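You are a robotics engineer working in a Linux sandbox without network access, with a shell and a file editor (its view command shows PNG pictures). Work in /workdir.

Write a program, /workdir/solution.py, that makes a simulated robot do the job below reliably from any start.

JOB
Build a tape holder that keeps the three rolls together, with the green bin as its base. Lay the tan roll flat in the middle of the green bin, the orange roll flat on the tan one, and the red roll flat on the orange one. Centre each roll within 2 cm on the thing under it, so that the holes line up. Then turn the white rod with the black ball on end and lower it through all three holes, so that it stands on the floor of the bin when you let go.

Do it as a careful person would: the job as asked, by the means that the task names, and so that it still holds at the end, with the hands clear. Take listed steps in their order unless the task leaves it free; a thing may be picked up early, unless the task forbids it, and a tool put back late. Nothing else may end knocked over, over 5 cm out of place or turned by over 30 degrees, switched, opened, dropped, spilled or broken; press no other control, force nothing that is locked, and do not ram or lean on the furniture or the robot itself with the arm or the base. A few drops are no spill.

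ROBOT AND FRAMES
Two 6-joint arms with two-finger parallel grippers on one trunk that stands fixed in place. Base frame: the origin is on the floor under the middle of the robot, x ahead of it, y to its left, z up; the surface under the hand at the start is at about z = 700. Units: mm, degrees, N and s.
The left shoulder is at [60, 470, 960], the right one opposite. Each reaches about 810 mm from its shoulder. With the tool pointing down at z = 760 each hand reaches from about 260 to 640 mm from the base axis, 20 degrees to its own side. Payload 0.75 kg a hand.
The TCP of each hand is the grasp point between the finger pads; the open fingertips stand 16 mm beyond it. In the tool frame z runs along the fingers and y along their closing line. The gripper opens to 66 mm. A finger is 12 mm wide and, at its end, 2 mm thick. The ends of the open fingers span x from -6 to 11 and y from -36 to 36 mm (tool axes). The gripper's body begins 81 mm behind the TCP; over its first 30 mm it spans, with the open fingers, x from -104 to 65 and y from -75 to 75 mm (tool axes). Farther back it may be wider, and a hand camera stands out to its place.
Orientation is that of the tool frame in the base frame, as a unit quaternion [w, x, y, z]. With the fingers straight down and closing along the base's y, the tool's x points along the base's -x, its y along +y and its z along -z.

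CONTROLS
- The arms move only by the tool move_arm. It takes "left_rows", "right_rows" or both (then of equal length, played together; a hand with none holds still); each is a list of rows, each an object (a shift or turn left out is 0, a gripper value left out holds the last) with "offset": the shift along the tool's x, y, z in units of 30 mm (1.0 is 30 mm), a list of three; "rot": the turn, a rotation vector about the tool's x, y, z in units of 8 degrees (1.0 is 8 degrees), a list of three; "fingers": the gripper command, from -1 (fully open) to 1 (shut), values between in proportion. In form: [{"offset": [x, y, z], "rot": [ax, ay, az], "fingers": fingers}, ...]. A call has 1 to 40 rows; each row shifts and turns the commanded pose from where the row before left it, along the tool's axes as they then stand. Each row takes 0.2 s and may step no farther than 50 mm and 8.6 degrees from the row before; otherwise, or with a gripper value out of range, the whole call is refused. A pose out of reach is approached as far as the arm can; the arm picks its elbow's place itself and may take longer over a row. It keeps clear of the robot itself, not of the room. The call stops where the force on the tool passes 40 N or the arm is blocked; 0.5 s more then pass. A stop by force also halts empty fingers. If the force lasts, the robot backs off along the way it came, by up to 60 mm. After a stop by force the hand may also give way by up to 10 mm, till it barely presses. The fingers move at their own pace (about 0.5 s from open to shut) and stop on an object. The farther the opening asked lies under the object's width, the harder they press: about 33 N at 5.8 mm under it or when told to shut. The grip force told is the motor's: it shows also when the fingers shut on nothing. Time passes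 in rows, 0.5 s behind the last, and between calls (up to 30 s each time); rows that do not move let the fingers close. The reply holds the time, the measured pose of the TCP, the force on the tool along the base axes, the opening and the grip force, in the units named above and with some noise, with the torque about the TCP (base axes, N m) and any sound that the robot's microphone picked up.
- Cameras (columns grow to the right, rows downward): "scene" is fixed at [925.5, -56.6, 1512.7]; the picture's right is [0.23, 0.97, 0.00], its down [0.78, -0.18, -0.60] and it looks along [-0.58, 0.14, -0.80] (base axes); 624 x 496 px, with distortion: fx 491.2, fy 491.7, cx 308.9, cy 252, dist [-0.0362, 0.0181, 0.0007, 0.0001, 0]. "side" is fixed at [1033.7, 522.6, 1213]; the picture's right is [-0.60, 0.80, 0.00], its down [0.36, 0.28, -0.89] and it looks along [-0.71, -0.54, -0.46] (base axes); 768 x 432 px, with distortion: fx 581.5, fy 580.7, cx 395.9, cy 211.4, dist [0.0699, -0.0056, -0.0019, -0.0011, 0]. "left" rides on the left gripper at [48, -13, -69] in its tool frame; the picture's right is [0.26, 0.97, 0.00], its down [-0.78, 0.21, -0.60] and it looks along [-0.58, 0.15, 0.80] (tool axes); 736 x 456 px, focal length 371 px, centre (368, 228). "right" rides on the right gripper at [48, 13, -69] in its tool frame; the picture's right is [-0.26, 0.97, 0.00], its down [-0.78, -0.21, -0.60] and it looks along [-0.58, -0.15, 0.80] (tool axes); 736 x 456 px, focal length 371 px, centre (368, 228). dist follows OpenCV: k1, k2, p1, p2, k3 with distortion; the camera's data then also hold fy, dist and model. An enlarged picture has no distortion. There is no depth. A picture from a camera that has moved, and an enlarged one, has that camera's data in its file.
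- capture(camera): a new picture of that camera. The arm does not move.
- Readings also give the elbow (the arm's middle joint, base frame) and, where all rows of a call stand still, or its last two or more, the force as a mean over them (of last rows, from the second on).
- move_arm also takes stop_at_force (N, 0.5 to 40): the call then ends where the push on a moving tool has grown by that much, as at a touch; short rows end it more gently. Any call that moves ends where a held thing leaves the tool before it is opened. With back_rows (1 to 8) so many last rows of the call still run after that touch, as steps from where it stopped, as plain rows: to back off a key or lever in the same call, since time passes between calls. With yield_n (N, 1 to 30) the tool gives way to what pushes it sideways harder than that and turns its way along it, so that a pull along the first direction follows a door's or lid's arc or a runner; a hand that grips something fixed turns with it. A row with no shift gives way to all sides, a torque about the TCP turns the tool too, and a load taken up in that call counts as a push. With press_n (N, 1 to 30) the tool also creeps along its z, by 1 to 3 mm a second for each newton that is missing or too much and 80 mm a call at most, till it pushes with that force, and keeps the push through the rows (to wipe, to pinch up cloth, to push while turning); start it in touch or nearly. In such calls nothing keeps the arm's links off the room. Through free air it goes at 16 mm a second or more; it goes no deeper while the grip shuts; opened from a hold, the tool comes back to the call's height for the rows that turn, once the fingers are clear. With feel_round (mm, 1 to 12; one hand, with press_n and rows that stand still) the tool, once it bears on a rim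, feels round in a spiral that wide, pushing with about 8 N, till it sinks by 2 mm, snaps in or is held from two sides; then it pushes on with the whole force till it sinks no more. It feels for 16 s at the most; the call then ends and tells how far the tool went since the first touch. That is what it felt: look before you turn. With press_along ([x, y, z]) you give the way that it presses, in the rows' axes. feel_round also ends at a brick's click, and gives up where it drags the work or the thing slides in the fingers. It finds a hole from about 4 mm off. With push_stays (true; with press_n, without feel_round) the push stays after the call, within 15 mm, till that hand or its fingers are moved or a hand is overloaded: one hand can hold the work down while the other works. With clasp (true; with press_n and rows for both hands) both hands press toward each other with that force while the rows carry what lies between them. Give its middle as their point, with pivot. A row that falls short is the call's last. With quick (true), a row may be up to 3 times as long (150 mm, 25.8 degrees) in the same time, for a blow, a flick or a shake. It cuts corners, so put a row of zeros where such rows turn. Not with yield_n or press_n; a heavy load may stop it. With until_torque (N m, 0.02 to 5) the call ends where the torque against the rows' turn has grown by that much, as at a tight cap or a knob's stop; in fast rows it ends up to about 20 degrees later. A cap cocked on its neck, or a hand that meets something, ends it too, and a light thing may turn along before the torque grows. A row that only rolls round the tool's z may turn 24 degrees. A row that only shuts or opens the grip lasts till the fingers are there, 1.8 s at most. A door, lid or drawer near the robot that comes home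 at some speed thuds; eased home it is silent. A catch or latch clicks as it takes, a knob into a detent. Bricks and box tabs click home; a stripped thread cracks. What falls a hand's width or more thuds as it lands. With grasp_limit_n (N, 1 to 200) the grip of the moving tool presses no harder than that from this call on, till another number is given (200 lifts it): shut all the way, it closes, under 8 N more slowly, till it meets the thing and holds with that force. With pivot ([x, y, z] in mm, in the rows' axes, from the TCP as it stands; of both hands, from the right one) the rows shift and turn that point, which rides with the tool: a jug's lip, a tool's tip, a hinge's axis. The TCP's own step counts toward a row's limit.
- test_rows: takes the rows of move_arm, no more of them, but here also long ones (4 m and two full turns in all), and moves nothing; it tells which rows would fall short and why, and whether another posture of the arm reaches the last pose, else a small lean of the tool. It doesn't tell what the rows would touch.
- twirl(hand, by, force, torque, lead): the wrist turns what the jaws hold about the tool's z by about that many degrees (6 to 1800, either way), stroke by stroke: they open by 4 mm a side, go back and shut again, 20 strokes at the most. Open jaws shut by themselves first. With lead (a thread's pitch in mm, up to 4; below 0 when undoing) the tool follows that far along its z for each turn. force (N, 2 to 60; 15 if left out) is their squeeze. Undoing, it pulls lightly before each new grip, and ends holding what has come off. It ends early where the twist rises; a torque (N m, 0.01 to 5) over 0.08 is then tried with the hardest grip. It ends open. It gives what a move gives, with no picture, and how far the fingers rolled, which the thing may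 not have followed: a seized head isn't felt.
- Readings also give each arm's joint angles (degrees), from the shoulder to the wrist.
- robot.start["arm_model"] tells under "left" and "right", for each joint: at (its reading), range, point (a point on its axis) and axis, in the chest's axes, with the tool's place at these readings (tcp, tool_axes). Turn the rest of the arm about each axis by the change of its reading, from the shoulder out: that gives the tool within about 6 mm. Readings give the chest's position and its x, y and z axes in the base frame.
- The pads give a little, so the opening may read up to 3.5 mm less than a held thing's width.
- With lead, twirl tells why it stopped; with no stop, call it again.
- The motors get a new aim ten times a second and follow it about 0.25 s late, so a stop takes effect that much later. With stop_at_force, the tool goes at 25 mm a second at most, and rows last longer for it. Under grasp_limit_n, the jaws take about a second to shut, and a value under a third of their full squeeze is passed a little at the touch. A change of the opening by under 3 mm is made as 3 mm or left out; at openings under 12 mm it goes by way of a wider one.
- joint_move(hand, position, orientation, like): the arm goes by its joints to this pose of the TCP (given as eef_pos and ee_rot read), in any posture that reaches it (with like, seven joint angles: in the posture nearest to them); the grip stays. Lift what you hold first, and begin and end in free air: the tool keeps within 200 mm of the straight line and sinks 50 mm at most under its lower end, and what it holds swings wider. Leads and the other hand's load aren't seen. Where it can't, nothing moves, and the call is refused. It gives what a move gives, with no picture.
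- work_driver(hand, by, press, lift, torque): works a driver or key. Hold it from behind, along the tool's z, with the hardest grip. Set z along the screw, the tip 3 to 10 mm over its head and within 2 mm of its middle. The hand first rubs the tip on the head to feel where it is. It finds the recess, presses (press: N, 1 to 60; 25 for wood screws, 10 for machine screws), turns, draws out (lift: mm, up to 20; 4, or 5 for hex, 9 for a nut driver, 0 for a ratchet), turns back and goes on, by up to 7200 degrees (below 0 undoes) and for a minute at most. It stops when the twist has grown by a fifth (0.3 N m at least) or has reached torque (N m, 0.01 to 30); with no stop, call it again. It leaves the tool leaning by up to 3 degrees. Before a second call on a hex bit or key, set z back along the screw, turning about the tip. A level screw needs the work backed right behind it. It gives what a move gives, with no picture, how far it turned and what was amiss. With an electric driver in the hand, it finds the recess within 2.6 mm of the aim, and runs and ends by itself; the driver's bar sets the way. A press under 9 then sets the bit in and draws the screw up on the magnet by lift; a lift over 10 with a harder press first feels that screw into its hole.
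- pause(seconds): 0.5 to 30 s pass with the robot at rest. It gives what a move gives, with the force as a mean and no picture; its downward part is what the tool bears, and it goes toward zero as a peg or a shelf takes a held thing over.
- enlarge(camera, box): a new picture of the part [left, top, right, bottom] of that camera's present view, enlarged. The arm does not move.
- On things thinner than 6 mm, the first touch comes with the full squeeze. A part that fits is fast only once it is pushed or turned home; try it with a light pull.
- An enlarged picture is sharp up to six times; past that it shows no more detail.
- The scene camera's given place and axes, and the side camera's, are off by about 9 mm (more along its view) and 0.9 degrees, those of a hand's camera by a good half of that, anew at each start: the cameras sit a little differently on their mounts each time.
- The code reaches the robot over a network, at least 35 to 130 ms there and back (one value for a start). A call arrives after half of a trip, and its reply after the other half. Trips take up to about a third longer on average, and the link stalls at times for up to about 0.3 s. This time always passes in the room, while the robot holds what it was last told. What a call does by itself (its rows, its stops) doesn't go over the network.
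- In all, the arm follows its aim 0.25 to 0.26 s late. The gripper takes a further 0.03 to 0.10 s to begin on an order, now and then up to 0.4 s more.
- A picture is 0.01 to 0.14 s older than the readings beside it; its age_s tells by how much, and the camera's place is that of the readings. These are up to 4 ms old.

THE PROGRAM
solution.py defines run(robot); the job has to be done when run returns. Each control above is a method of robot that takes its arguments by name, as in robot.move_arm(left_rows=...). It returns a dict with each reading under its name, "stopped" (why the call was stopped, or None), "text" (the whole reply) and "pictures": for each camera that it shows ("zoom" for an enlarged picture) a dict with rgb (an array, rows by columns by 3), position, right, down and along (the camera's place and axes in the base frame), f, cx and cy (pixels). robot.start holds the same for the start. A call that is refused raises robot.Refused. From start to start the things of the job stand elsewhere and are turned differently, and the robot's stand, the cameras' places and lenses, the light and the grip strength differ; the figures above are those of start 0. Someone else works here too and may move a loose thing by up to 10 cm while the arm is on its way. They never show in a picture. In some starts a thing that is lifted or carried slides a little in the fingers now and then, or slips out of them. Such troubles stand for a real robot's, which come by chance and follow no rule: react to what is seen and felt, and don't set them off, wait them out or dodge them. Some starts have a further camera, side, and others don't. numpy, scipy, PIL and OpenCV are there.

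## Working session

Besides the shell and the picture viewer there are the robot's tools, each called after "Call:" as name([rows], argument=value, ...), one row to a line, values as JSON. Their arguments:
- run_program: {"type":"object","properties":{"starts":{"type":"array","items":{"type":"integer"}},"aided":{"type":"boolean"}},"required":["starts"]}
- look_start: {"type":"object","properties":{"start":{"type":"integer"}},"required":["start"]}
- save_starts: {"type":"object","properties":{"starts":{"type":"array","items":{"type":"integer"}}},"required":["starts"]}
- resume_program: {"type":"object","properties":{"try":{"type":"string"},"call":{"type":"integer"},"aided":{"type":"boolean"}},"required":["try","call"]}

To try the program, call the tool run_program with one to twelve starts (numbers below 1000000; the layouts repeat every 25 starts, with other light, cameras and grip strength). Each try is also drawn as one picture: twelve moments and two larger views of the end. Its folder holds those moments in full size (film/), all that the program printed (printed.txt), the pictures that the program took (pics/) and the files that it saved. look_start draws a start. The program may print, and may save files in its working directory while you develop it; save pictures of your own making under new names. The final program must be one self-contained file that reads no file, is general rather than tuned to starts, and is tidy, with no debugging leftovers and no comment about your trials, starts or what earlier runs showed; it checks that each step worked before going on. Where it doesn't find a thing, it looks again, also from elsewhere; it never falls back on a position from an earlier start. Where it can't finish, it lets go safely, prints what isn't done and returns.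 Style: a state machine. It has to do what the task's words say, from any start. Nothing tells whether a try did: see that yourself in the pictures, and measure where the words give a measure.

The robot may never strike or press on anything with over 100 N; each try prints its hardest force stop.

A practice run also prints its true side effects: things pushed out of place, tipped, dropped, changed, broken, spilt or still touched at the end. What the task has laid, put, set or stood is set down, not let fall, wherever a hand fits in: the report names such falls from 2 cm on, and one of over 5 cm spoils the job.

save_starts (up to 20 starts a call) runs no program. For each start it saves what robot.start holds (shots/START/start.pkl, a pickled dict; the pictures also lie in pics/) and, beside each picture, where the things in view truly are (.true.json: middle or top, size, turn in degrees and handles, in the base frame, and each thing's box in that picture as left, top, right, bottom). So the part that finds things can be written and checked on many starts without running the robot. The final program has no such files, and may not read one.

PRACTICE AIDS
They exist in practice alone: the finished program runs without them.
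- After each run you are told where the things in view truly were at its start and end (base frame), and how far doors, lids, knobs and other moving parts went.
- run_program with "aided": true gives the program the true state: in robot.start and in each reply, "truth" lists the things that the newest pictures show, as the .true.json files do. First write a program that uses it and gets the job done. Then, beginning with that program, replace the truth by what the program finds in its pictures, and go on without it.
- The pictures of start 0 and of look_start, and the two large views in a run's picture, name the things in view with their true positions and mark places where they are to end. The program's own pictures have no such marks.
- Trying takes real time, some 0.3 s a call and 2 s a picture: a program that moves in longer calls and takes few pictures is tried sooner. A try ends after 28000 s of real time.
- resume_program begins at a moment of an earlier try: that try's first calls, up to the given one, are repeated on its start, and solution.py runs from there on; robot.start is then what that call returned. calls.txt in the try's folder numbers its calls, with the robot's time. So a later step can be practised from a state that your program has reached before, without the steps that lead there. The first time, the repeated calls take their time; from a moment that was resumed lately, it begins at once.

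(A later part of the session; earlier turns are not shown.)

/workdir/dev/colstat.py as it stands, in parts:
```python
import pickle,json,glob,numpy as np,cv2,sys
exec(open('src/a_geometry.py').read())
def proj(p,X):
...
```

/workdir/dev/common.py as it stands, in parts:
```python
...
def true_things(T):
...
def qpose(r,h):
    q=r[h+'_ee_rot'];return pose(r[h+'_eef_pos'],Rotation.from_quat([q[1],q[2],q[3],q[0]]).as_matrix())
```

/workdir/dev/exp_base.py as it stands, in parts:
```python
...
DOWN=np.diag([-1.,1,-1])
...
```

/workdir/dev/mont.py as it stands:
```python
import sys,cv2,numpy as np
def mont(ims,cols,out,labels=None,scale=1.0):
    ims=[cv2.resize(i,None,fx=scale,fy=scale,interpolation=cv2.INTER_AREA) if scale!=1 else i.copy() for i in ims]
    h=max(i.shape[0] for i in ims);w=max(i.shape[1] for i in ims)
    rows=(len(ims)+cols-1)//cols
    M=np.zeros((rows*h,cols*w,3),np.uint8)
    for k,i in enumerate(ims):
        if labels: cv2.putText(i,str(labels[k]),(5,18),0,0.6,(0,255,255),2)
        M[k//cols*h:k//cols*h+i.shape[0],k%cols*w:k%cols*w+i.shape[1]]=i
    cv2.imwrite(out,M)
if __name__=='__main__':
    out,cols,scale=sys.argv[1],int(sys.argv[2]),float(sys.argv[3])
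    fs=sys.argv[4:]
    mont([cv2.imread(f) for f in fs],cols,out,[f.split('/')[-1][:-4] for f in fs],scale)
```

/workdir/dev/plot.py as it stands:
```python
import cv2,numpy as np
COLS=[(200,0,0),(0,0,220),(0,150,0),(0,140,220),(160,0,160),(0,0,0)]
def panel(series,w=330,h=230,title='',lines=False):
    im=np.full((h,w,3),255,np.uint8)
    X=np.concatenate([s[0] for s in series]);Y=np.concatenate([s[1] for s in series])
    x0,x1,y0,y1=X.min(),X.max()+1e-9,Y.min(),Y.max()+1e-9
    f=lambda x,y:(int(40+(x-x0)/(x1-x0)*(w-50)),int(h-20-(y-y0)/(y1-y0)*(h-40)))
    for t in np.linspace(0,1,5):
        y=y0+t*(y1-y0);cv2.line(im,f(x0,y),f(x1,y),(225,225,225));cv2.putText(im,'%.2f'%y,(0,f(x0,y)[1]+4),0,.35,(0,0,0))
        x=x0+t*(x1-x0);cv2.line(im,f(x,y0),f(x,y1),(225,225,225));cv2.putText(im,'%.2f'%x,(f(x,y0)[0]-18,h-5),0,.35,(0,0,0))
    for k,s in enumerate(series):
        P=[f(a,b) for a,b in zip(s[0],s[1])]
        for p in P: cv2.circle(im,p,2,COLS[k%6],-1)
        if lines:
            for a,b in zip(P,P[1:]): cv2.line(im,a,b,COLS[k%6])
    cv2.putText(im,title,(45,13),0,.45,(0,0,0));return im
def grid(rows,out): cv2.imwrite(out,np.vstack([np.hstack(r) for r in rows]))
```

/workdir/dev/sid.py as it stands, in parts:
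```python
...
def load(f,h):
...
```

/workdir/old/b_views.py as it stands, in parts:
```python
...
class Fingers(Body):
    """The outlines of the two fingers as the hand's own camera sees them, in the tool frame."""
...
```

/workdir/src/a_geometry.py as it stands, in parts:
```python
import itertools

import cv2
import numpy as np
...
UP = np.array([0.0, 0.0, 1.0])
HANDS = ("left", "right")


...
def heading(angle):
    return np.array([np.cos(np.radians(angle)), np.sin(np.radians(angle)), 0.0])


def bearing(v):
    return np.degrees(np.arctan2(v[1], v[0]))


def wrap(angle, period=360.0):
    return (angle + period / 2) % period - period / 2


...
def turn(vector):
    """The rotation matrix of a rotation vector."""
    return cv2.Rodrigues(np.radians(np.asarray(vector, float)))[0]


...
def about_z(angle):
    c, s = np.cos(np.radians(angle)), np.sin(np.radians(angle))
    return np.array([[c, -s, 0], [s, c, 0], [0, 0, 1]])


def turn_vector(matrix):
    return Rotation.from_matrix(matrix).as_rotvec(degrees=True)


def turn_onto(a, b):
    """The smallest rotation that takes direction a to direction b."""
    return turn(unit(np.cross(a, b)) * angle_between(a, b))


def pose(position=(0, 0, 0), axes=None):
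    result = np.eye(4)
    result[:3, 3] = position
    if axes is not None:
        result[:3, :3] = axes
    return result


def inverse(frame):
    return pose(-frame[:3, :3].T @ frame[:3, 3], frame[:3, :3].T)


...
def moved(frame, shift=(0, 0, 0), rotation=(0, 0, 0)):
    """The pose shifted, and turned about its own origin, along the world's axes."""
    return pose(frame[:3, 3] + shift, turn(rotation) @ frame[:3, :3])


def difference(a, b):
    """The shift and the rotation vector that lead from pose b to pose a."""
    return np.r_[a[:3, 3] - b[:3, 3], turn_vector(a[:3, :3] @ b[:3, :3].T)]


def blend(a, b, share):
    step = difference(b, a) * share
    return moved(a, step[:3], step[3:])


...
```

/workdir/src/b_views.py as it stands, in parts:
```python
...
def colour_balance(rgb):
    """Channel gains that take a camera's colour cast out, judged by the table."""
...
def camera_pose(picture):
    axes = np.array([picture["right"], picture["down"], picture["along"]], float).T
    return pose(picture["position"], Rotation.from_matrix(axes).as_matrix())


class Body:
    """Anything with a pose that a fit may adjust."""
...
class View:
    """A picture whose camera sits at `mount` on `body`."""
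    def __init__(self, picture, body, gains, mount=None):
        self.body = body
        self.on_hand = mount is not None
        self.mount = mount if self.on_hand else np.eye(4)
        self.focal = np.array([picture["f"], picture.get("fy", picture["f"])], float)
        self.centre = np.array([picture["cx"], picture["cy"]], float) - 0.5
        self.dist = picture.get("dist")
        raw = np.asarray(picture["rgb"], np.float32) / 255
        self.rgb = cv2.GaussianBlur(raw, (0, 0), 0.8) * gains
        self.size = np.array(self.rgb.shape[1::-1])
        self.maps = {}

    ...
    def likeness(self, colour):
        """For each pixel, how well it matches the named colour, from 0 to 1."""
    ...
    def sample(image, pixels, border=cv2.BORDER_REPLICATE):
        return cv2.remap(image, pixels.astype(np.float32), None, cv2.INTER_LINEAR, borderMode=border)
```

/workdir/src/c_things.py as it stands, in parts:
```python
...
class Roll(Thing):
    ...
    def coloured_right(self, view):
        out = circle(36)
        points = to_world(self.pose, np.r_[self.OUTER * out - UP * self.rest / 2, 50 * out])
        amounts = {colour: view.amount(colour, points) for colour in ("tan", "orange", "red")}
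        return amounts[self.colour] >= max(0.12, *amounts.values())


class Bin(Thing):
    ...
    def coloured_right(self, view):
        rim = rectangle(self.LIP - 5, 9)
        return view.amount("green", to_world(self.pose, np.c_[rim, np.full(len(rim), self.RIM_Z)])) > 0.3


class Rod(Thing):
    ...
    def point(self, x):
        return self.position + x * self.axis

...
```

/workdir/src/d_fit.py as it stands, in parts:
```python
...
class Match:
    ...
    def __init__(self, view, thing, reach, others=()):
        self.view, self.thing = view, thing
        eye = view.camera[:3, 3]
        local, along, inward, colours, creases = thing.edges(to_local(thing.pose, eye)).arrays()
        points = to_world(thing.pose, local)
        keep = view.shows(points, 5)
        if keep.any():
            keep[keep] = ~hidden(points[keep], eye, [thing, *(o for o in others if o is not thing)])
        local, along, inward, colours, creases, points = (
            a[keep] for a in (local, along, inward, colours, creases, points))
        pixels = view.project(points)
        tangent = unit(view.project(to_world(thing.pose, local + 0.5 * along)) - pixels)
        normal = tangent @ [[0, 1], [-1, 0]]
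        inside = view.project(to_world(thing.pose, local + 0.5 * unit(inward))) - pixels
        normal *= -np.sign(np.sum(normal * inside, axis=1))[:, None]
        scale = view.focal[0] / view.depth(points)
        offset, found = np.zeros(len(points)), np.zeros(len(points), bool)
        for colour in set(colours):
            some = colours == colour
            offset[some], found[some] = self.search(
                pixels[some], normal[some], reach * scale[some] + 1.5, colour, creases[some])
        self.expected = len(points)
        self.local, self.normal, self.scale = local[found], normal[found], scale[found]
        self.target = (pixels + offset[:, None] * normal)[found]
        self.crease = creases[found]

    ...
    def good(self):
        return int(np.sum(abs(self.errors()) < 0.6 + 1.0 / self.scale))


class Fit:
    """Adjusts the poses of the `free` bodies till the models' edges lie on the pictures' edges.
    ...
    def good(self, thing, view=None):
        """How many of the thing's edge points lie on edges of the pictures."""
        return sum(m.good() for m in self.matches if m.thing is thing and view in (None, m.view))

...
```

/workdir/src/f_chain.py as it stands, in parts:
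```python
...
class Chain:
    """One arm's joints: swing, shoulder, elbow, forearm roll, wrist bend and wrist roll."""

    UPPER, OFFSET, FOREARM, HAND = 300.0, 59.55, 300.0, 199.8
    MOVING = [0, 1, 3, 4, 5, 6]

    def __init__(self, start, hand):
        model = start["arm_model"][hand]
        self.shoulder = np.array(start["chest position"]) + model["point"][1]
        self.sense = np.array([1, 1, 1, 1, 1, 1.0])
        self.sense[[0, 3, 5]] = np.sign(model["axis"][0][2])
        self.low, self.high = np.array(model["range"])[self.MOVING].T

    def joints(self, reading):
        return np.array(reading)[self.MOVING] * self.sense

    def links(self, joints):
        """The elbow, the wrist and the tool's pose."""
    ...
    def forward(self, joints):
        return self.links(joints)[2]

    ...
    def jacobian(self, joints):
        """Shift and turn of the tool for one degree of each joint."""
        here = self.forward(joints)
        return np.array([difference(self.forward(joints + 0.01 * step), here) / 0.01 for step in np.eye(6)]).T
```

View /workdir/dev/a.png

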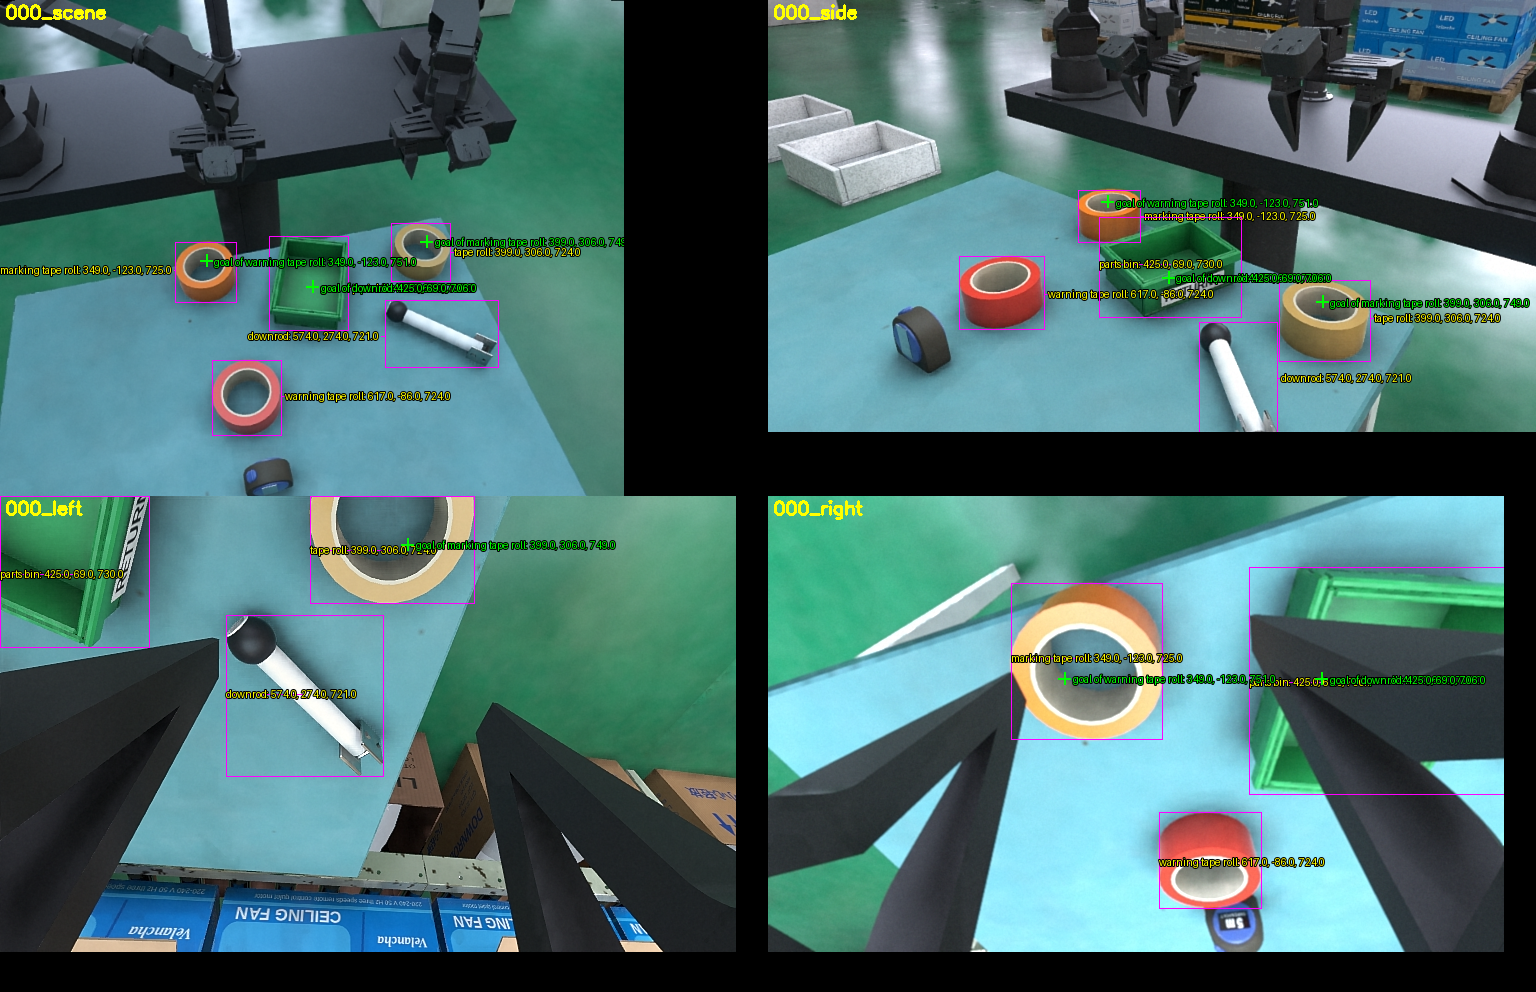

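```bash
cd /workdir && cat dev/sid.py dev/t6.py dev/t7.py; cat > /tmp/lay.py <<'E'
import sys;sys.path.insert(0,'/workdir/dev')
from common import *
for n in range(25):
    S=pickle.load(open(f'shots/{n}/start.pkl','rb'));TT=[]
    for f in glob.glob(f'shots/{n}/pics/*.true.json'): TT+=json.load(open(f))['things']
    T=true_things(TT)
    f=lambda p:f'({p[0]:.0f},{p[1]:.0f}|{np.hypot(p[0]-60,p[1]-470):.0f},{np.hypot(p[0]-60,p[1]+470):.0f})'
    print(n,*[k+f(T[k].position) for k in('bin','tan','orange','red','rod') if k in T],'ball',f(T['rod'].point(82)),'L',np.round(S['left_eef_pos']),'R',np.round(S['right_eef_pos']),np.round(S['pictures']['scene']['position']))
print(S.keys()); print(S['text'][:1500])
E
python3 /tmp/lay.py
```

```text
import sys;sys.path.insert(0,'/workdir/dev')
from common import *
from plot import *
def load(f,h):
    S,D=pickle.load(open(f,'rb'));K=Chain(S,h)
    q=np.array([K.solve(qpose(d['r'],h))[0] for d in D]);c=np.array([K.solve(d['cmd'][h])[0] for d in D])
    tau=[]
    for d,qq in zip(D,q):
        r=d['r'];J=K.jacobian(qq)
        F=np.array(r.get(h+'_mean force',r[h+'_force']));M=np.array(r[h+'_moment'])
        tau.append(np.degrees(J[:3].T@F)/1000+J[3:].T@M)
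    return K,D,q,c,np.array(tau)
if __name__=='__main__':
    rows=[]
    for f in sys.argv[1:]:
        K,D,q,c,tau=load(f,'left');n=len(q)//4
        rows.append([panel([(np.arange(len(q)),c[:,j]-q[:,j])],title='lead %d'%j,lines=True) for j in range(6)])
        rows.append([panel([((c-q)[k*n:k*n+n,j],tau[k*n:k*n+n,j]) for k in range(4)],title='tau vs lead %d'%j) for j in range(6)])
    grid(rows,'dev/a.png')
from sid import *
from scipy.optimize import minimize
data=[load(f,h) for f in ('runs/008_start0/sysid.pkl','runs/008_start1/sysid.pkl') for h in HANDS]
pre=[]
for K,D,q,c,tau in data:
    J=np.array([K.jacobian(x) for x in q]);W=np.array([np.linalg.norm((K.links(x)[1]-K.shoulder)[:2]) for x in q]);pre.append((J,W))
def errs(p,mode):
    E=[]
    for (K,D,q,c,tau),(J,W) in zip(data,pre):
        s=np.zeros(6)
        for i in range(1,len(q)):
            half=np.array([p[0],p[1]+p[2]*(W[i]-450)/100,p[3]+p[7]*(W[i]-450)/100,p[4],p[5],p[6]]);half=np.maximum(half,1e-3)
            dc=c[i]-c[i-1];s2=np.clip(s+dc/half,-1,1);dq=dc-(s2-s)*half
            act=q[i]-q[i-1];e=act-dq
            if mode==1: s2=np.clip(s+(dc-act)/half,-1,1)
            if mode==2: s2=np.where(abs(act)>0.4,np.sign(act),np.clip(s+(dc-act)/half,-1,1))
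            if mode==3: s2=np.clip(s2-0.4*e/half,-1,1)
            s=s2
            if D[i]['tag'] in('ramp','rand'):
                d=J[i]@e;E.append(d[:3]@about_z(q[i][0]))
    return np.array(E)
p0=np.array([.12,1.05,.17,.35,.12,.22,.17,0])
print('none',errs(p0*0,0).std(0))
for mode in range(4):
    f=lambda p:np.mean(errs(p,mode)**2)
    r=minimize(f,p0,method='Powell',options=dict(maxfev=250))
    print(mode,errs(p0,mode).std(0),r.x,errs(r.x,mode).std(0),abs(errs(r.x,mode)).max(0))
import sys;sys.path.insert(0,'/workdir/dev')
from common import *
L=pickle.load(open('runs/006_start0/log.pkl','rb'))
G=colour_balance(L[0]['r']['pictures']['left']['rgb'])
ims=[];T=None;res=[]
for e in L:
    if e['tag']=='zoom': T=true_things(e['r']['truth']).get('rod',T)
    if e['tag']=='cap' and T is not None:
        t=T.t;tool=e['tool'];c=np.array(t['centre'])
        ball=to_world(tool,[3,0,2]);
        if e['last']['left_width']>50: continue
        ax=unit(ball-c);rod=Rod();y=unit(np.cross(ax,tool[:3,1]));rod.pose=pose(ball-82*ax,np.array([ax,np.cross(y,ax),y]).T)
        v=View(e['r']['pictures']['left'],Body(tool),G,e['mount']);p0=rod.pose.copy()
        t0=time.time();F=Fit([(v,rod)],{rod:[10,10,10,8,8,8]},[8,5,3,1.5,1]);m=F.matches[0];er=m.errors();lo=m.local
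        ring=lo[:,0]>99.9;tube=(lo[:,0]<61)&(np.hypot(lo[:,1],lo[:,2])<13);bl=~ring&~tube
        print(t['tilt'],'fit tilt %.1f'%np.degrees(np.arcsin(rod.axis[2])),'c err',rod.position-c,'ball',to_local(tool,rod.point(82)),'n',ring.sum(),tube.sum(),bl.sum(),'res',[round(float(np.median(er[k])),2) if k.any() else None for k in(ring,tube,bl)],F.doubt[rod][3:],'%.2fs'%(time.time()-t0))
        ims.append(draw(v,F.matches))
mont([ims[i] for i in (0,2,3,14,15,17,19,20,22) if i<len(ims)],3,'dev/a.png',scale=.8)
0 bin(425,69|542,651) tan(399,306|377,847) orange(349,-123|660,452) red(617,-86|787,677) rod(574,274|550,904) ball (519,213|526,823) L [403. 276. 968.] R [285. -52. 910.] [ 926.  -57. 1513.]
1 bin(330,23|522,562) tan(312,306|301,816) orange(305,-136|654,414) red(566,-196|836,575) rod(575,143|610,801) ball (518,202|531,813) L [361. 210. 963.] R [ 334. -119. 1007.] [ 862.  499. 1458.]
2 bin(368,-39|595,530) tan(379,184|428,728) orange(367,-300|829,351) red(625,-288|945,594) rod(569,204|574,845) ball (496,241|492,834) L [398. 129. 966.] R [ 366. -202.  982.] [ 853. -285. 1579.]
3 bin(326,55|493,589) tan(344,265|350,788) orange(349,-133|669,444) red(539,-66|719,627) rod(511,257|499,856) ball (461,322|427,887) L [ 366.  203. 1016.] R [340. -96. 975.] [ 864.  452. 1349.]
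4 bin(385,-70|630,515) tan(384,119|478,672) orange(362,-262|792,367) red(551,-300|913,520) rod(546,131|593,773) ball (546,213|550,838) L [ 351.   52. 1019.] R [ 424. -220.  935.] [ 902.  -44. 1550.]
5 bin(475,81|569,690) tan(324,312|308,825) orange(376,-215|754,406) red(562,-197|835,571) rod(470,298|445,871) ball (493,219|500,814) L [410. 215. 970.] R [ 337. -107. 1040.] [ 783.  666. 1333.]
6 bin(330,8|535,549) tan(333,260|344,779) orange(308,-236|748,341) red(573,-192|838,583) rod(502,178|530,784) ball (538,104|602,747) L [ 329.  131. 1013.] R [ 338. -106. 1007.] [1253.  131. 1688.]
7 bin(389,-45|611,537) tan(365,148|444,689) orange(356,-311|835,336) red(636,-235|910,622) rod(573,91|638,760) ball (584,172|603,829) L [406. 100. 936.] R [ 369. -196. 1025.] [ 826.  499. 1337.]
8 bin(430,61|552,647) tan(435,275|423,834) orange(437,-198|767,465) red(581,-180|833,596) rod(572,146|606,801) ball (551,67|635,727) L [390. 248. 932.] R [ 325. -140. 1011.] [1101. -316. 1753.]
9 bin(339,145|428,675) tan(343,408|290,922) orange(376,-38|598,535) red(568,-78|747,642) rod(522,314|488,910) ball (601,337|557,971) L [338. 347. 971.] R [290.  -3. 935.] [ 866. -362. 1348.]
10 bin(463,-202|784,484) tan(370,-11|572,554) orange(354,-408|926,300) red(543,-430|1021,485) rod(453,111|532,701) ball (534,97|603,739) L [ 290.   -6. 1034.] R [ 406. -441.  934.] [ 907.  370. 1288.]
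11 bin(344,70|491,610) tan(344,288|337,809) orange(418,-220|777,437) red(552,-67|728,636) rod(571,242|560,876) ball (568,160|595,809) L [377. 180. 976.] R [ 340.  -96. 1010.] [ 682. -444. 1466.]
12 bin(380,-44|605,533) tan(374,233|393,770) orange(397,-245|790,405) red(541,-88|737,614) rod(580,131|621,795) ball (500,151|544,761) L [ 327.  137. 1039.] R [ 328. -132. 1040.] [ 849.  705. 1702.]
13 bin(380,71|511,629) tan(367,306|348,835) orange(443,-215|785,460) red(554,13|673,691) rod(613,279|585,931) ball (546,232|541,854) L [477. 327. 988.] R [283. -62. 942.] [ 992.   76. 1466.]
14 bin(420,57|548,638) tan(412,281|400,829) orange(411,-166|726,464) red(587,-120|791,633) rod(615,233|603,896) ball (655,305|617,977) L [384. 232. 965.] R [ 398. -124.  942.] [ 875. -226. 1496.]
15 bin(489,41|607,667) tan(378,328|348,859) orange(355,-197|729,402) red(579,-148|807,611) rod(547,303|515,914) ball (470,331|433,900) L [372. 190. 966.] R [ 398. -128.  945.] [ 806.  360. 1541.]
16 bin(337,43|509,583) tan(378,346|341,876) orange(392,-187|736,436) red(583,-249|889,568) rod(618,190|624,864) ball (645,112|685,825) L [384. 164. 962.] R [ 325. -141. 1015.] [ 892.  285. 1604.]
17 bin(368,17|548,576) tan(390,288|377,827) orange(365,-192|729,413) red(586,-176|833,603) rod(556,221|555,851) ball (606,286|577,933) L [468. 262. 941.] R [ 388. -154.  936.] [ 935.  126. 1540.]
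18 bin(370,84|495,635) tan(353,296|341,820) orange(374,-132|679,461) red(584,-211|859,585) rod(544,306|511,915) ball (617,343|571,986) L [ 356.  220. 1008.] R [ 396. -132.  948.] [1084. -194. 1346.]
19 bin(367,-51|605,519) tan(398,150|465,706) orange(358,-229|760,383) red(548,-337|943,506) rod(578,28|681,719) ball (660,34|742,783) L [ 348.   64. 1001.] R [ 369. -197. 1040.] [ 835. -425. 1526.]
20 bin(318,108|445,633) tan(318,326|295,837) orange(310,-180|696,383) red(505,-56|689,608) rod(533,297|504,901) ball (611,324|570,966) L [437. 403. 941.] R [344. -85. 986.] [ 913. -435. 1311.]
21 bin(348,50|509,594) tan(351,218|385,747) orange(362,-125|667,459) red(527,-233|844,524) rod(603,230|594,886) ball (536,183|556,808) L [378. 180. 994.] R [ 327. -136. 1013.] [ 795. -488. 1419.]
22 bin(403,-4|585,579) tan(346,248|362,773) orange(307,-153|670,402) red(577,-253|889,561) rod(559,91|627,751) ball (546,10|669,683) L [ 336.  113. 1029.] R [ 376. -183.  949.] [ 884.  526. 1361.]
23 bin(430,-62|648,551) tan(434,119|513,698) orange(391,-242|785,402) red(550,-263|882,532) rod(614,161|634,840) ball (549,211|553,839) L [347.  70. 992.] R [ 437. -307. 1019.] [ 762.  509. 1352.]
24 bin(330,11|533,552) tan(332,191|390,715) orange(337,-217|741,375) red(478,-252|834,471) rod(567,233|560,867) ball (580,152|609,811) L [398. 126. 931.] R [ 382. -171.  954.] [ 814.  442. 1431.]
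dict_keys(['stopped', 'text', 'time', 'left_eef_pos', 'left_ee_rot', 'left_force', 'left_moment', 'left_width', 'left_grip_force', 'left_joint angles', 'left_elbow', 'right_eef_pos', 'right_ee_rot', 'right_force', 'right_moment', 'right_width', 'right_grip_force', 'right_joint angles', 'right_elbow', 'chest position', 'chest axes', 'pictures', 'arm_model'])
time: 0.0
left_eef_pos: [398.5, 125.8, 930.9]
left_ee_rot: [-0.005, 0.001, 1.0, 0.004]
left_force: [-0.4, 0.4, 0.0]
left_moment: [-0.02, -0.03, -0.02]
left_width: 66.0
left_grip_force: 0.1
left_joint angles: [45.5, 27.9, 0.0, 75.0, 0.1, 77.9, 45.3]
left_elbow: [194.9, 332.0, 1197.1]
right_eef_pos: [381.7, -170.6, 953.6]
right_ee_rot: [-0.003, -0.001, 1.0, -0.004]
right_force: [-0.1, 0.1, -0.2]
right_moment: [-0.03, -0.01, -0.04]
right_width: 66.0
right_grip_force: 0.1
right_joint angles: [43.0, 18.3, 0.0, 85.8, 0.0, 76.6, 42.9]
right_elbow: [169.9, -367.2, 1226.0]
chest position: [0.1, 0.1, 960.0]
chest axes: [[1.0, -0.0002, 0.0], [0.0002, 1.0, 0.0], [0.0, 0.0, 1.0]]
```

```bash
cd /workdir && cat runs/007_start0/pics/013_zoom.json; echo; cat runs/007_start0/pics/000_scene.json; echo; cat runs/007_start0/pics/000_side.json; echo; head -20 runs/007_start0/calls.txt | cut -c1-200; cat > /tmp/q.py <<'E'
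import sys;sys.path.insert(0,'/workdir/dev')
from common import *
L=pickle.load(open('runs/007_start0/log.pkl','rb'))
S=L[0]['r'];M=inverse(qpose(S,'left'))@camera_pose(S['pictures']['left']);print(M)
k=0
for e in L:
    if e['tag']=='cap':
        r=e['r']
        if k==0: print(r.keys(),r['text'],{a:b for a,b in r['pictures']['left'].items() if a!='rgb'})
        k+=1
        if k<14: print(difference(camera_pose(r['pictures']['left'])@inverse(M),qpose(e['last'],'left')), difference(qpose(r,'left'),qpose(e['last'],'left')) if 'left_eef_pos' in r else '')
print([e['r']['text'] for e in L if e['tag']=='move'][5])
print([e['r'].keys() for e in L if e['tag']=='zoom'][0])
E
python3 /tmp/q.py
```

```text
{"position": [925.5, -56.6, 1512.7], "right": [0.2285, 0.9736, 0.0], "down": [0.78, -0.183, -0.5985], "along": [-0.5826, 0.1367, -0.8011], "f": 1856.6, "cx": -46.9, "cy": 238.9, "age_s": 0.091}
{"position": [925.5, -56.6, 1512.7], "right": [0.2285, 0.9736, 0.0], "down": [0.78, -0.183, -0.5985], "along": [-0.5826, 0.1367, -0.8011], "f": 491.2, "cx": 308.9, "cy": 252.0, "fy": 491.7, "dist": [-0.0362, 0.0181, 0.0007, 0.0001, 0], "model": "radial", "age_s": 0.093}
{"position": [1033.7, 522.6, 1213.0], "right": [-0.6033, 0.7975, 0.0], "down": [0.3643, 0.2756, -0.8896], "along": [-0.7095, -0.5367, -0.4568], "f": 581.5, "cx": 395.9, "cy": 211.4, "fy": 580.7, "dist": [0.0699, -0.0056, -0.0019, -0.0011, 0], "model": "radial", "age_s": 0.086}
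1 2.2 s move_arm
2 3.4 s move_arm
3 4.1 s move_arm
4 4.9 s move_arm
5 5.6 s move_arm
6 6.4 s move_arm
7 7.2 s move_arm
8 7.2 s capture
9 8.3 s move_arm
10 9.0 s move_arm
11 10.0 s move_arm
12 10.0 s enlarge
13 11.8 s move_arm
14 12.5 s move_arm
15 12.6 s enlarge
16 12.6 s capture
17 17.6 s move_arm
18 18.5 s move_arm
19 18.6 s capture
20 19.5 s move_arm
[[  0.26  -0.78  -0.58  48.34]
 [  0.97   0.21   0.15 -12.04]
 [  0.    -0.6    0.8  -68.92]
 [  0.     0.     0.     1.  ]]
dict_keys(['stopped', 'text', 'taken', 'truth', 'pictures']) taken {'position': array([359.8, 247.2, 914.2]), 'right': array([-0.34,  0.94, -0.03]), 'down': array([0.78, 0.3 , 0.55]), 'along': array([ 0.52,  0.16, -0.84]), 'f': 370.9, 'cx': 368.0, 'cy': 228.0, 'age_s': 0.087}
[ 0.19 -0.42  0.15 -0.01 -0.08 -0.09] 
[-1.56  0.17  0.17  0.05  0.07  0.09] 
[-1.1   0.23  0.03 -0.08  0.03 -0.04] 
[-1.59  0.26  0.26 -0.04  0.07 -0.12] 
[-1.68  0.2  -0.19  0.06 -0.03 -0.02] 
[-1.42  0.58  0.1  -0.04 -0.04 -0.01] 
[-1.04  0.29  0.25  0.02  0.02 -0.05] 
[-1.28  0.18  0.28 -0.   -0.04 -0.07] 
[-1.29  0.38 -0.03 -0.07 -0.1  -0.04] 
[-1.51  0.23  0.33 -0.08 -0.04 -0.01] 
[-1.31  0.28 -0.08 -0.03  0.03 -0.02] 
[-1.14  0.25  0.1  -0.07  0.01 -0.08] 
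[-1.33  0.05 -0.13 -0.09 -0.02 -0.07] 
time: 6.4
left_eef_pos: [401.0, 262.0, 776.9]
left_ee_rot: [-0.006, -0.018, 1.0, 0.004]
left_force: [5.0, -4.5, -7.5]
left_moment: [0.07, 0.0, -0.05]
left_width: 42.9
left_grip_force: 0.0
left_joint angles: [31.4, 28.7, 0.0, 107.9, 0.0, 44.3, 33.4]
left_elbow: [228.3, 367.8, 1194.9]
right_eef_pos: [285.0, -51.8, 909.9]
right_ee_rot: [-0.003, 0.0, 1.0, -0.005]
right_force: [2.1, 2.0, 0.5]
right_moment: [-0.16, 0.17, 0.02]
right_width: 65.9
right_grip_force: 0.1
right_joint angles: [61.7, 27.4, 0.0, 79.9, 0.0, 73.3, 61.7]
right_elbow: [149.9, -302.0, 1198.9]
left joints allow a turn about the tool's z of: [210.0, -140.0]
chest position: [-0.0, -0.1, 960.0]
chest axes: [[1.0, 0.0, 0.0], [0.0, 1.0, 0.0], [0.0, 0.0, 1.0]]
dict_keys(['stopped', 'text', '3.78 times; it has an f, cx and cy of its own', 'truth', 'pictures'])
```

```bash
cd /workdir && python3 - <<'E'
import re
p='src/a_geometry.py';s=open(p).read()
s=s.replace('''import itertools

import cv2''','''"""Stacks three tape rolls in the green bin and stands the rod in their holes.

Things are found by fitting their outlines to the pictures. The same fits tell where the soft
arms truly are and how a thing sits in the fingers. A state machine (Job) moves one thing at a time.
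"""
import collections
import enum
import itertools

import cv2''')
s=s.replace('''HANDS = ("left", "right")
''','''DOWN = np.diag([-1.0, 1.0, -1.0])  # The tool's axes with the fingers straight down.
HANDS = ("left", "right")
''')
s=s.replace('''def difference(a, b):''','''def raised(frame, height):
    return pose(frame[:3, 3] + height * UP, frame[:3, :3])


def difference(a, b):''')
s=s.replace('''def blend(a, b, share):''','''def apart(a, b):
    """The distance between two points, seen from above."""
    return np.hypot(a[0] - b[0], a[1] - b[1])


def blend(a, b, share):''')
open(p,'w').write(s)

p='src/b_views.py';s=open(p).read()
s=s.replace('''        self.on_hand = mount is not None
        self.mount = mount if self.on_hand else np.eye(4)
''','''        self.mount = np.eye(4) if mount is None else mount
''')
open(p,'w').write(s)

p='src/d_fit.py';s=open(p).read()
s=s.replace('''        self.expected = len(points)
''','''        covered = np.zeros(len(points), bool)  # By a finger or an arm, which are black.
        if len(points):
            dark = view.sample(view.likeness("black"), (pixels + 2 * normal)[None])[0] > 0.5
            covered = dark & (colours != "black") & (colours != "grey")
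        self.expected = int(np.sum(found | ~covered))
''')
s+='''
    def merit(self, thing=None):
        return sum(m.good() ** 2 / max(m.expected, 1) for m in self.matches if thing in (None, m.thing))

    def confirms(self, thing, view=None, share=0.45):
        """Whether the picture, or any one of them, shows the thing where it is now thought to be."""
        return any(m.good() >= max(20, share * m.expected) and thing.coloured_right(m.view)
                   for m in self.matches if m.thing is thing and view in (None, m.view))
'''
open(p,'w').write(s)
E
cat > src/g_arm.py <<'E'

# ---------------------------------------------------------------- moving an arm

class Trouble(Exception):
    """A step has not gone as it should."""


class Arm:
    """One arm. `tool` is where its tool truly is, as far as the pictures have told."""

    OPEN = 66.0
    AT_REST = np.array([0.0, 1, 1, 0, 0, 0])
    AS_LENGTHS = np.array([1, 1, 1, 3, 3, 3.0])

    def __init__(self, robot, hand):
        self.robot, self.hand = robot, hand
        self.chain = Chain(robot.start, hand)
        self.offsets, self.remainder, self.sighted = np.zeros(6), np.zeros(6), False
        self.slack, self.opening = self.AT_REST, self.OPEN
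        self.read(robot.start)
        picture = robot.start["pictures"][hand]
        self.gains = colour_balance(picture["rgb"])
        mount = Body(inverse(self.tool) @ camera_pose(picture))
        sight = View(picture, mount, self.gains), Fingers(self.width)
        Fit([sight], {mount: [3.5, 3.5, 3.5, 0.3, 0.3, 0.3]}, (12, 6, 3, 1.5))
        self.mount = mount.pose

    def read(self, reply):
        axes = Rotation.from_quat(np.roll(reply[self.hand + "_ee_rot"], -1)).as_matrix()
        self.joints = self.chain.solve(pose(reply[self.hand + "_eef_pos"], axes))[0]
        self.width = reply[self.hand + "_width"]

    @property
    def tool(self):
        return moved(self.chain.forward(self.joints + self.offsets), self.remainder[:3], self.remainder[3:])

    def view(self):
        picture = self.robot.capture(camera=self.hand)["pictures"][self.hand]
        return View(picture, Body(self.tool), self.gains, self.mount)

    def learn(self, tool):
        """Takes the tool's pose as a picture shows it, and puts the difference down to the joints."""
        joints = self.joints + self.offsets
        slopes = self.chain.jacobian(joints) * self.AS_LENGTHS[:, None]
        error = difference(tool, self.chain.forward(joints)) * self.AS_LENGTHS
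        self.offsets = self.offsets + np.linalg.solve(slopes.T @ slopes + np.eye(6), slopes.T @ error)
        self.remainder = difference(tool, self.chain.forward(self.joints + self.offsets))
        self.sighted = True

    def solve(self, tool):
        """The joint readings at which the tool is in this pose, and the reach to spare."""
        joints, spare = self.chain.solve(moved(tool, -self.remainder[:3], -self.remainder[3:]))
        return joints - self.offsets, spare

    def ease(self, tool):
        """How far the pose is from the arm's limits and from a straight wrist; below 0 it won't do."""
        joints, spare = self.solve(tool)
        room = min((joints - self.chain.low).min(), (self.chain.high - joints).min())
        return min(spare - 10, 2 * (room - 12), 2 * (joints[4] - 14), 2 * (100 - abs(joints[3])))

    def coordinates(self, tool):
        """Distance and bearing from the shoulder, height, spin of the wrist and lean of the fingers."""
        place = tool[:3, 3] - self.chain.shoulder
        upright = turn_onto(tool[:3, 2], -UP) @ tool[:3, :3]
        roll = self.solve(tool)[0][5]
        spin = roll + wrap(bearing(place) - bearing(-upright[:, 0]) - roll)
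        return np.r_[np.hypot(*place[:2]), bearing(place), place[2], spin, turn_vector(upright.T @ tool[:3, :3])]

    def pose_at(self, coordinates):
        distance, swing, height, spin = coordinates[:4]
        return pose(self.chain.shoulder + distance * heading(swing) + height * UP,
                    about_z(swing - spin) @ DOWN @ turn(coordinates[4:]))

    def between(self, start, end, step):
        """Poses after `start` up to `end`, on an arc about the shoulder and at most `step` apart."""
        a, b = self.coordinates(start), self.coordinates(end)
        change = abs(b - a)
        length = np.linalg.norm([change[0], np.radians(change[1]) * max(a[0], b[0]), change[2]])
        angle = abs(b[1] - a[1] - b[3] + a[3]) + np.linalg.norm(change[4:])
        count = int(np.ceil(max(length / step, 4 * angle / step, 1)))
        return [self.pose_at(a + (b - a) * (i + 1) / count) for i in range(count)]

    def command(self, joints):
        """The pose to ask for so that the joints, which drag by their friction, come to these angles."""
        reach = apart(self.chain.links(joints)[1], self.chain.shoulder)
        drag = np.array([0.13, 1.04 + 0.0016 * (reach - 450), 0.36, 0.13, 0.15, 0.17])
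        return self.chain.forward(joints + [0, -0.25 - drag[1], -0.45, 0, 0.1, 0] + drag * self.slack)

    def go(self, *tools, step=24.0):
        """Moves the tool through the poses, by about `step` mm a row."""
        joints, commands = self.joints, [self.command(self.joints)]
        for start, end in zip((self.tool, *tools), tools):
            for tool in self.between(start, end, step):
                aim = self.solve(tool)[0]
                self.slack = np.clip(self.slack + (aim - joints) / 0.06, -1, 1)
                joints, last, command = aim, commands[-1], self.command(aim)
                size = difference(command, last)
                count = int(np.ceil(max(np.linalg.norm(size[:3]) / 40, np.linalg.norm(size[3:]) / 8, 1)))
                commands += [blend(last, command, (i + 1) / count) for i in range(count)]
            commands.append(commands[-1])
        steps = [inverse(a) @ b for a, b in zip(commands, commands[1:])]
        rows = [{"offset": (s[:3, 3] / 30).tolist(), "rot": (turn_vector(s[:3, :3]) / 8).tolist()} for s in steps]
        for first in range(0, len(rows), 40):
            self.play(rows[first:first + 40])

    def settle(self, tool, tolerance):
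        """Nudges the tool till it is within the tolerance of the pose, and tells whether it is."""
        for _ in range(3):
            if self.miss(tool) > tolerance:
                self.go(tool)
        return self.miss(tool) <= tolerance

    def miss(self, tool):
        return np.linalg.norm(tool[:3, 3] - self.tool[:3, 3])

    def grip(self, opening, force=200.0):
        self.opening = opening
        self.play([{}], grasp_limit_n=force)

    def play(self, rows, **options):
        options[self.hand + "_rows"] = [dict(row, fingers=1 - 2 * self.opening / self.OPEN) for row in rows]
        reply = self.robot.move_arm(**options)
        self.read(reply)
        if reply["stopped"]:
            self.slack = self.AT_REST
            raise Trouble(f"the {self.hand} arm was {reply['stopped']}")
E
python3 - <<'E'
p='/workdir/src/f_chain.py';s=open(p).read()
s=s.replace('''    MOVING = [0, 1, 3, 4, 5, 6]
''','')
s=s.replace('''        self.sense = np.array([1, 1, 1, 1, 1, 1.0])
        self.sense[[0, 3, 5]] = np.sign(model["axis"][0][2])
        self.low, self.high = np.array(model["range"])[self.MOVING].T

    def joints(self, reading):
        return np.array(reading)[self.MOVING] * self.sense
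''','''        self.low, self.high = np.delete(model["range"], 2, axis=0).T  # The third of the seven is fixed.
''')
open(p,'w').write(s)
E
cat > /tmp/q.py <<'E'
import sys;sys.path.insert(0,'/workdir/dev')
from common import *
for n in (0,5):
    S=pickle.load(open(f'shots/{n}/start.pkl','rb'))
    for h in HANDS: print(S['arm_model'][h]['range'],Chain(S,h).shoulder)
E
python3 /tmp/q.py
```

```text
[[-175.0, 175.0], [-104.0, 70.0], [0.0, 0.0], [2.0, 178.0], [-175.0, 175.0], [-105.0, 126.0], [-175.0, 175.0]] [ 60.  469.9 960. ]
[[-175.0, 175.0], [-104.0, 70.0], [0.0, 0.0], [2.0, 178.0], [-175.0, 175.0], [-105.0, 126.0], [-175.0, 175.0]] [  60.  -470.1  960. ]
[[-175.0, 175.0], [-104.0, 70.0], [0.0, 0.0], [2.0, 178.0], [-175.0, 175.0], [-105.0, 126.0], [-175.0, 175.0]] [ 59.9 470.1 960. ]
[[-175.0, 175.0], [-104.0, 70.0], [0.0, 0.0], [2.0, 178.0], [-175.0, 175.0], [-105.0, 126.0], [-175.0, 175.0]] [  59.9 -469.9  960. ]
```

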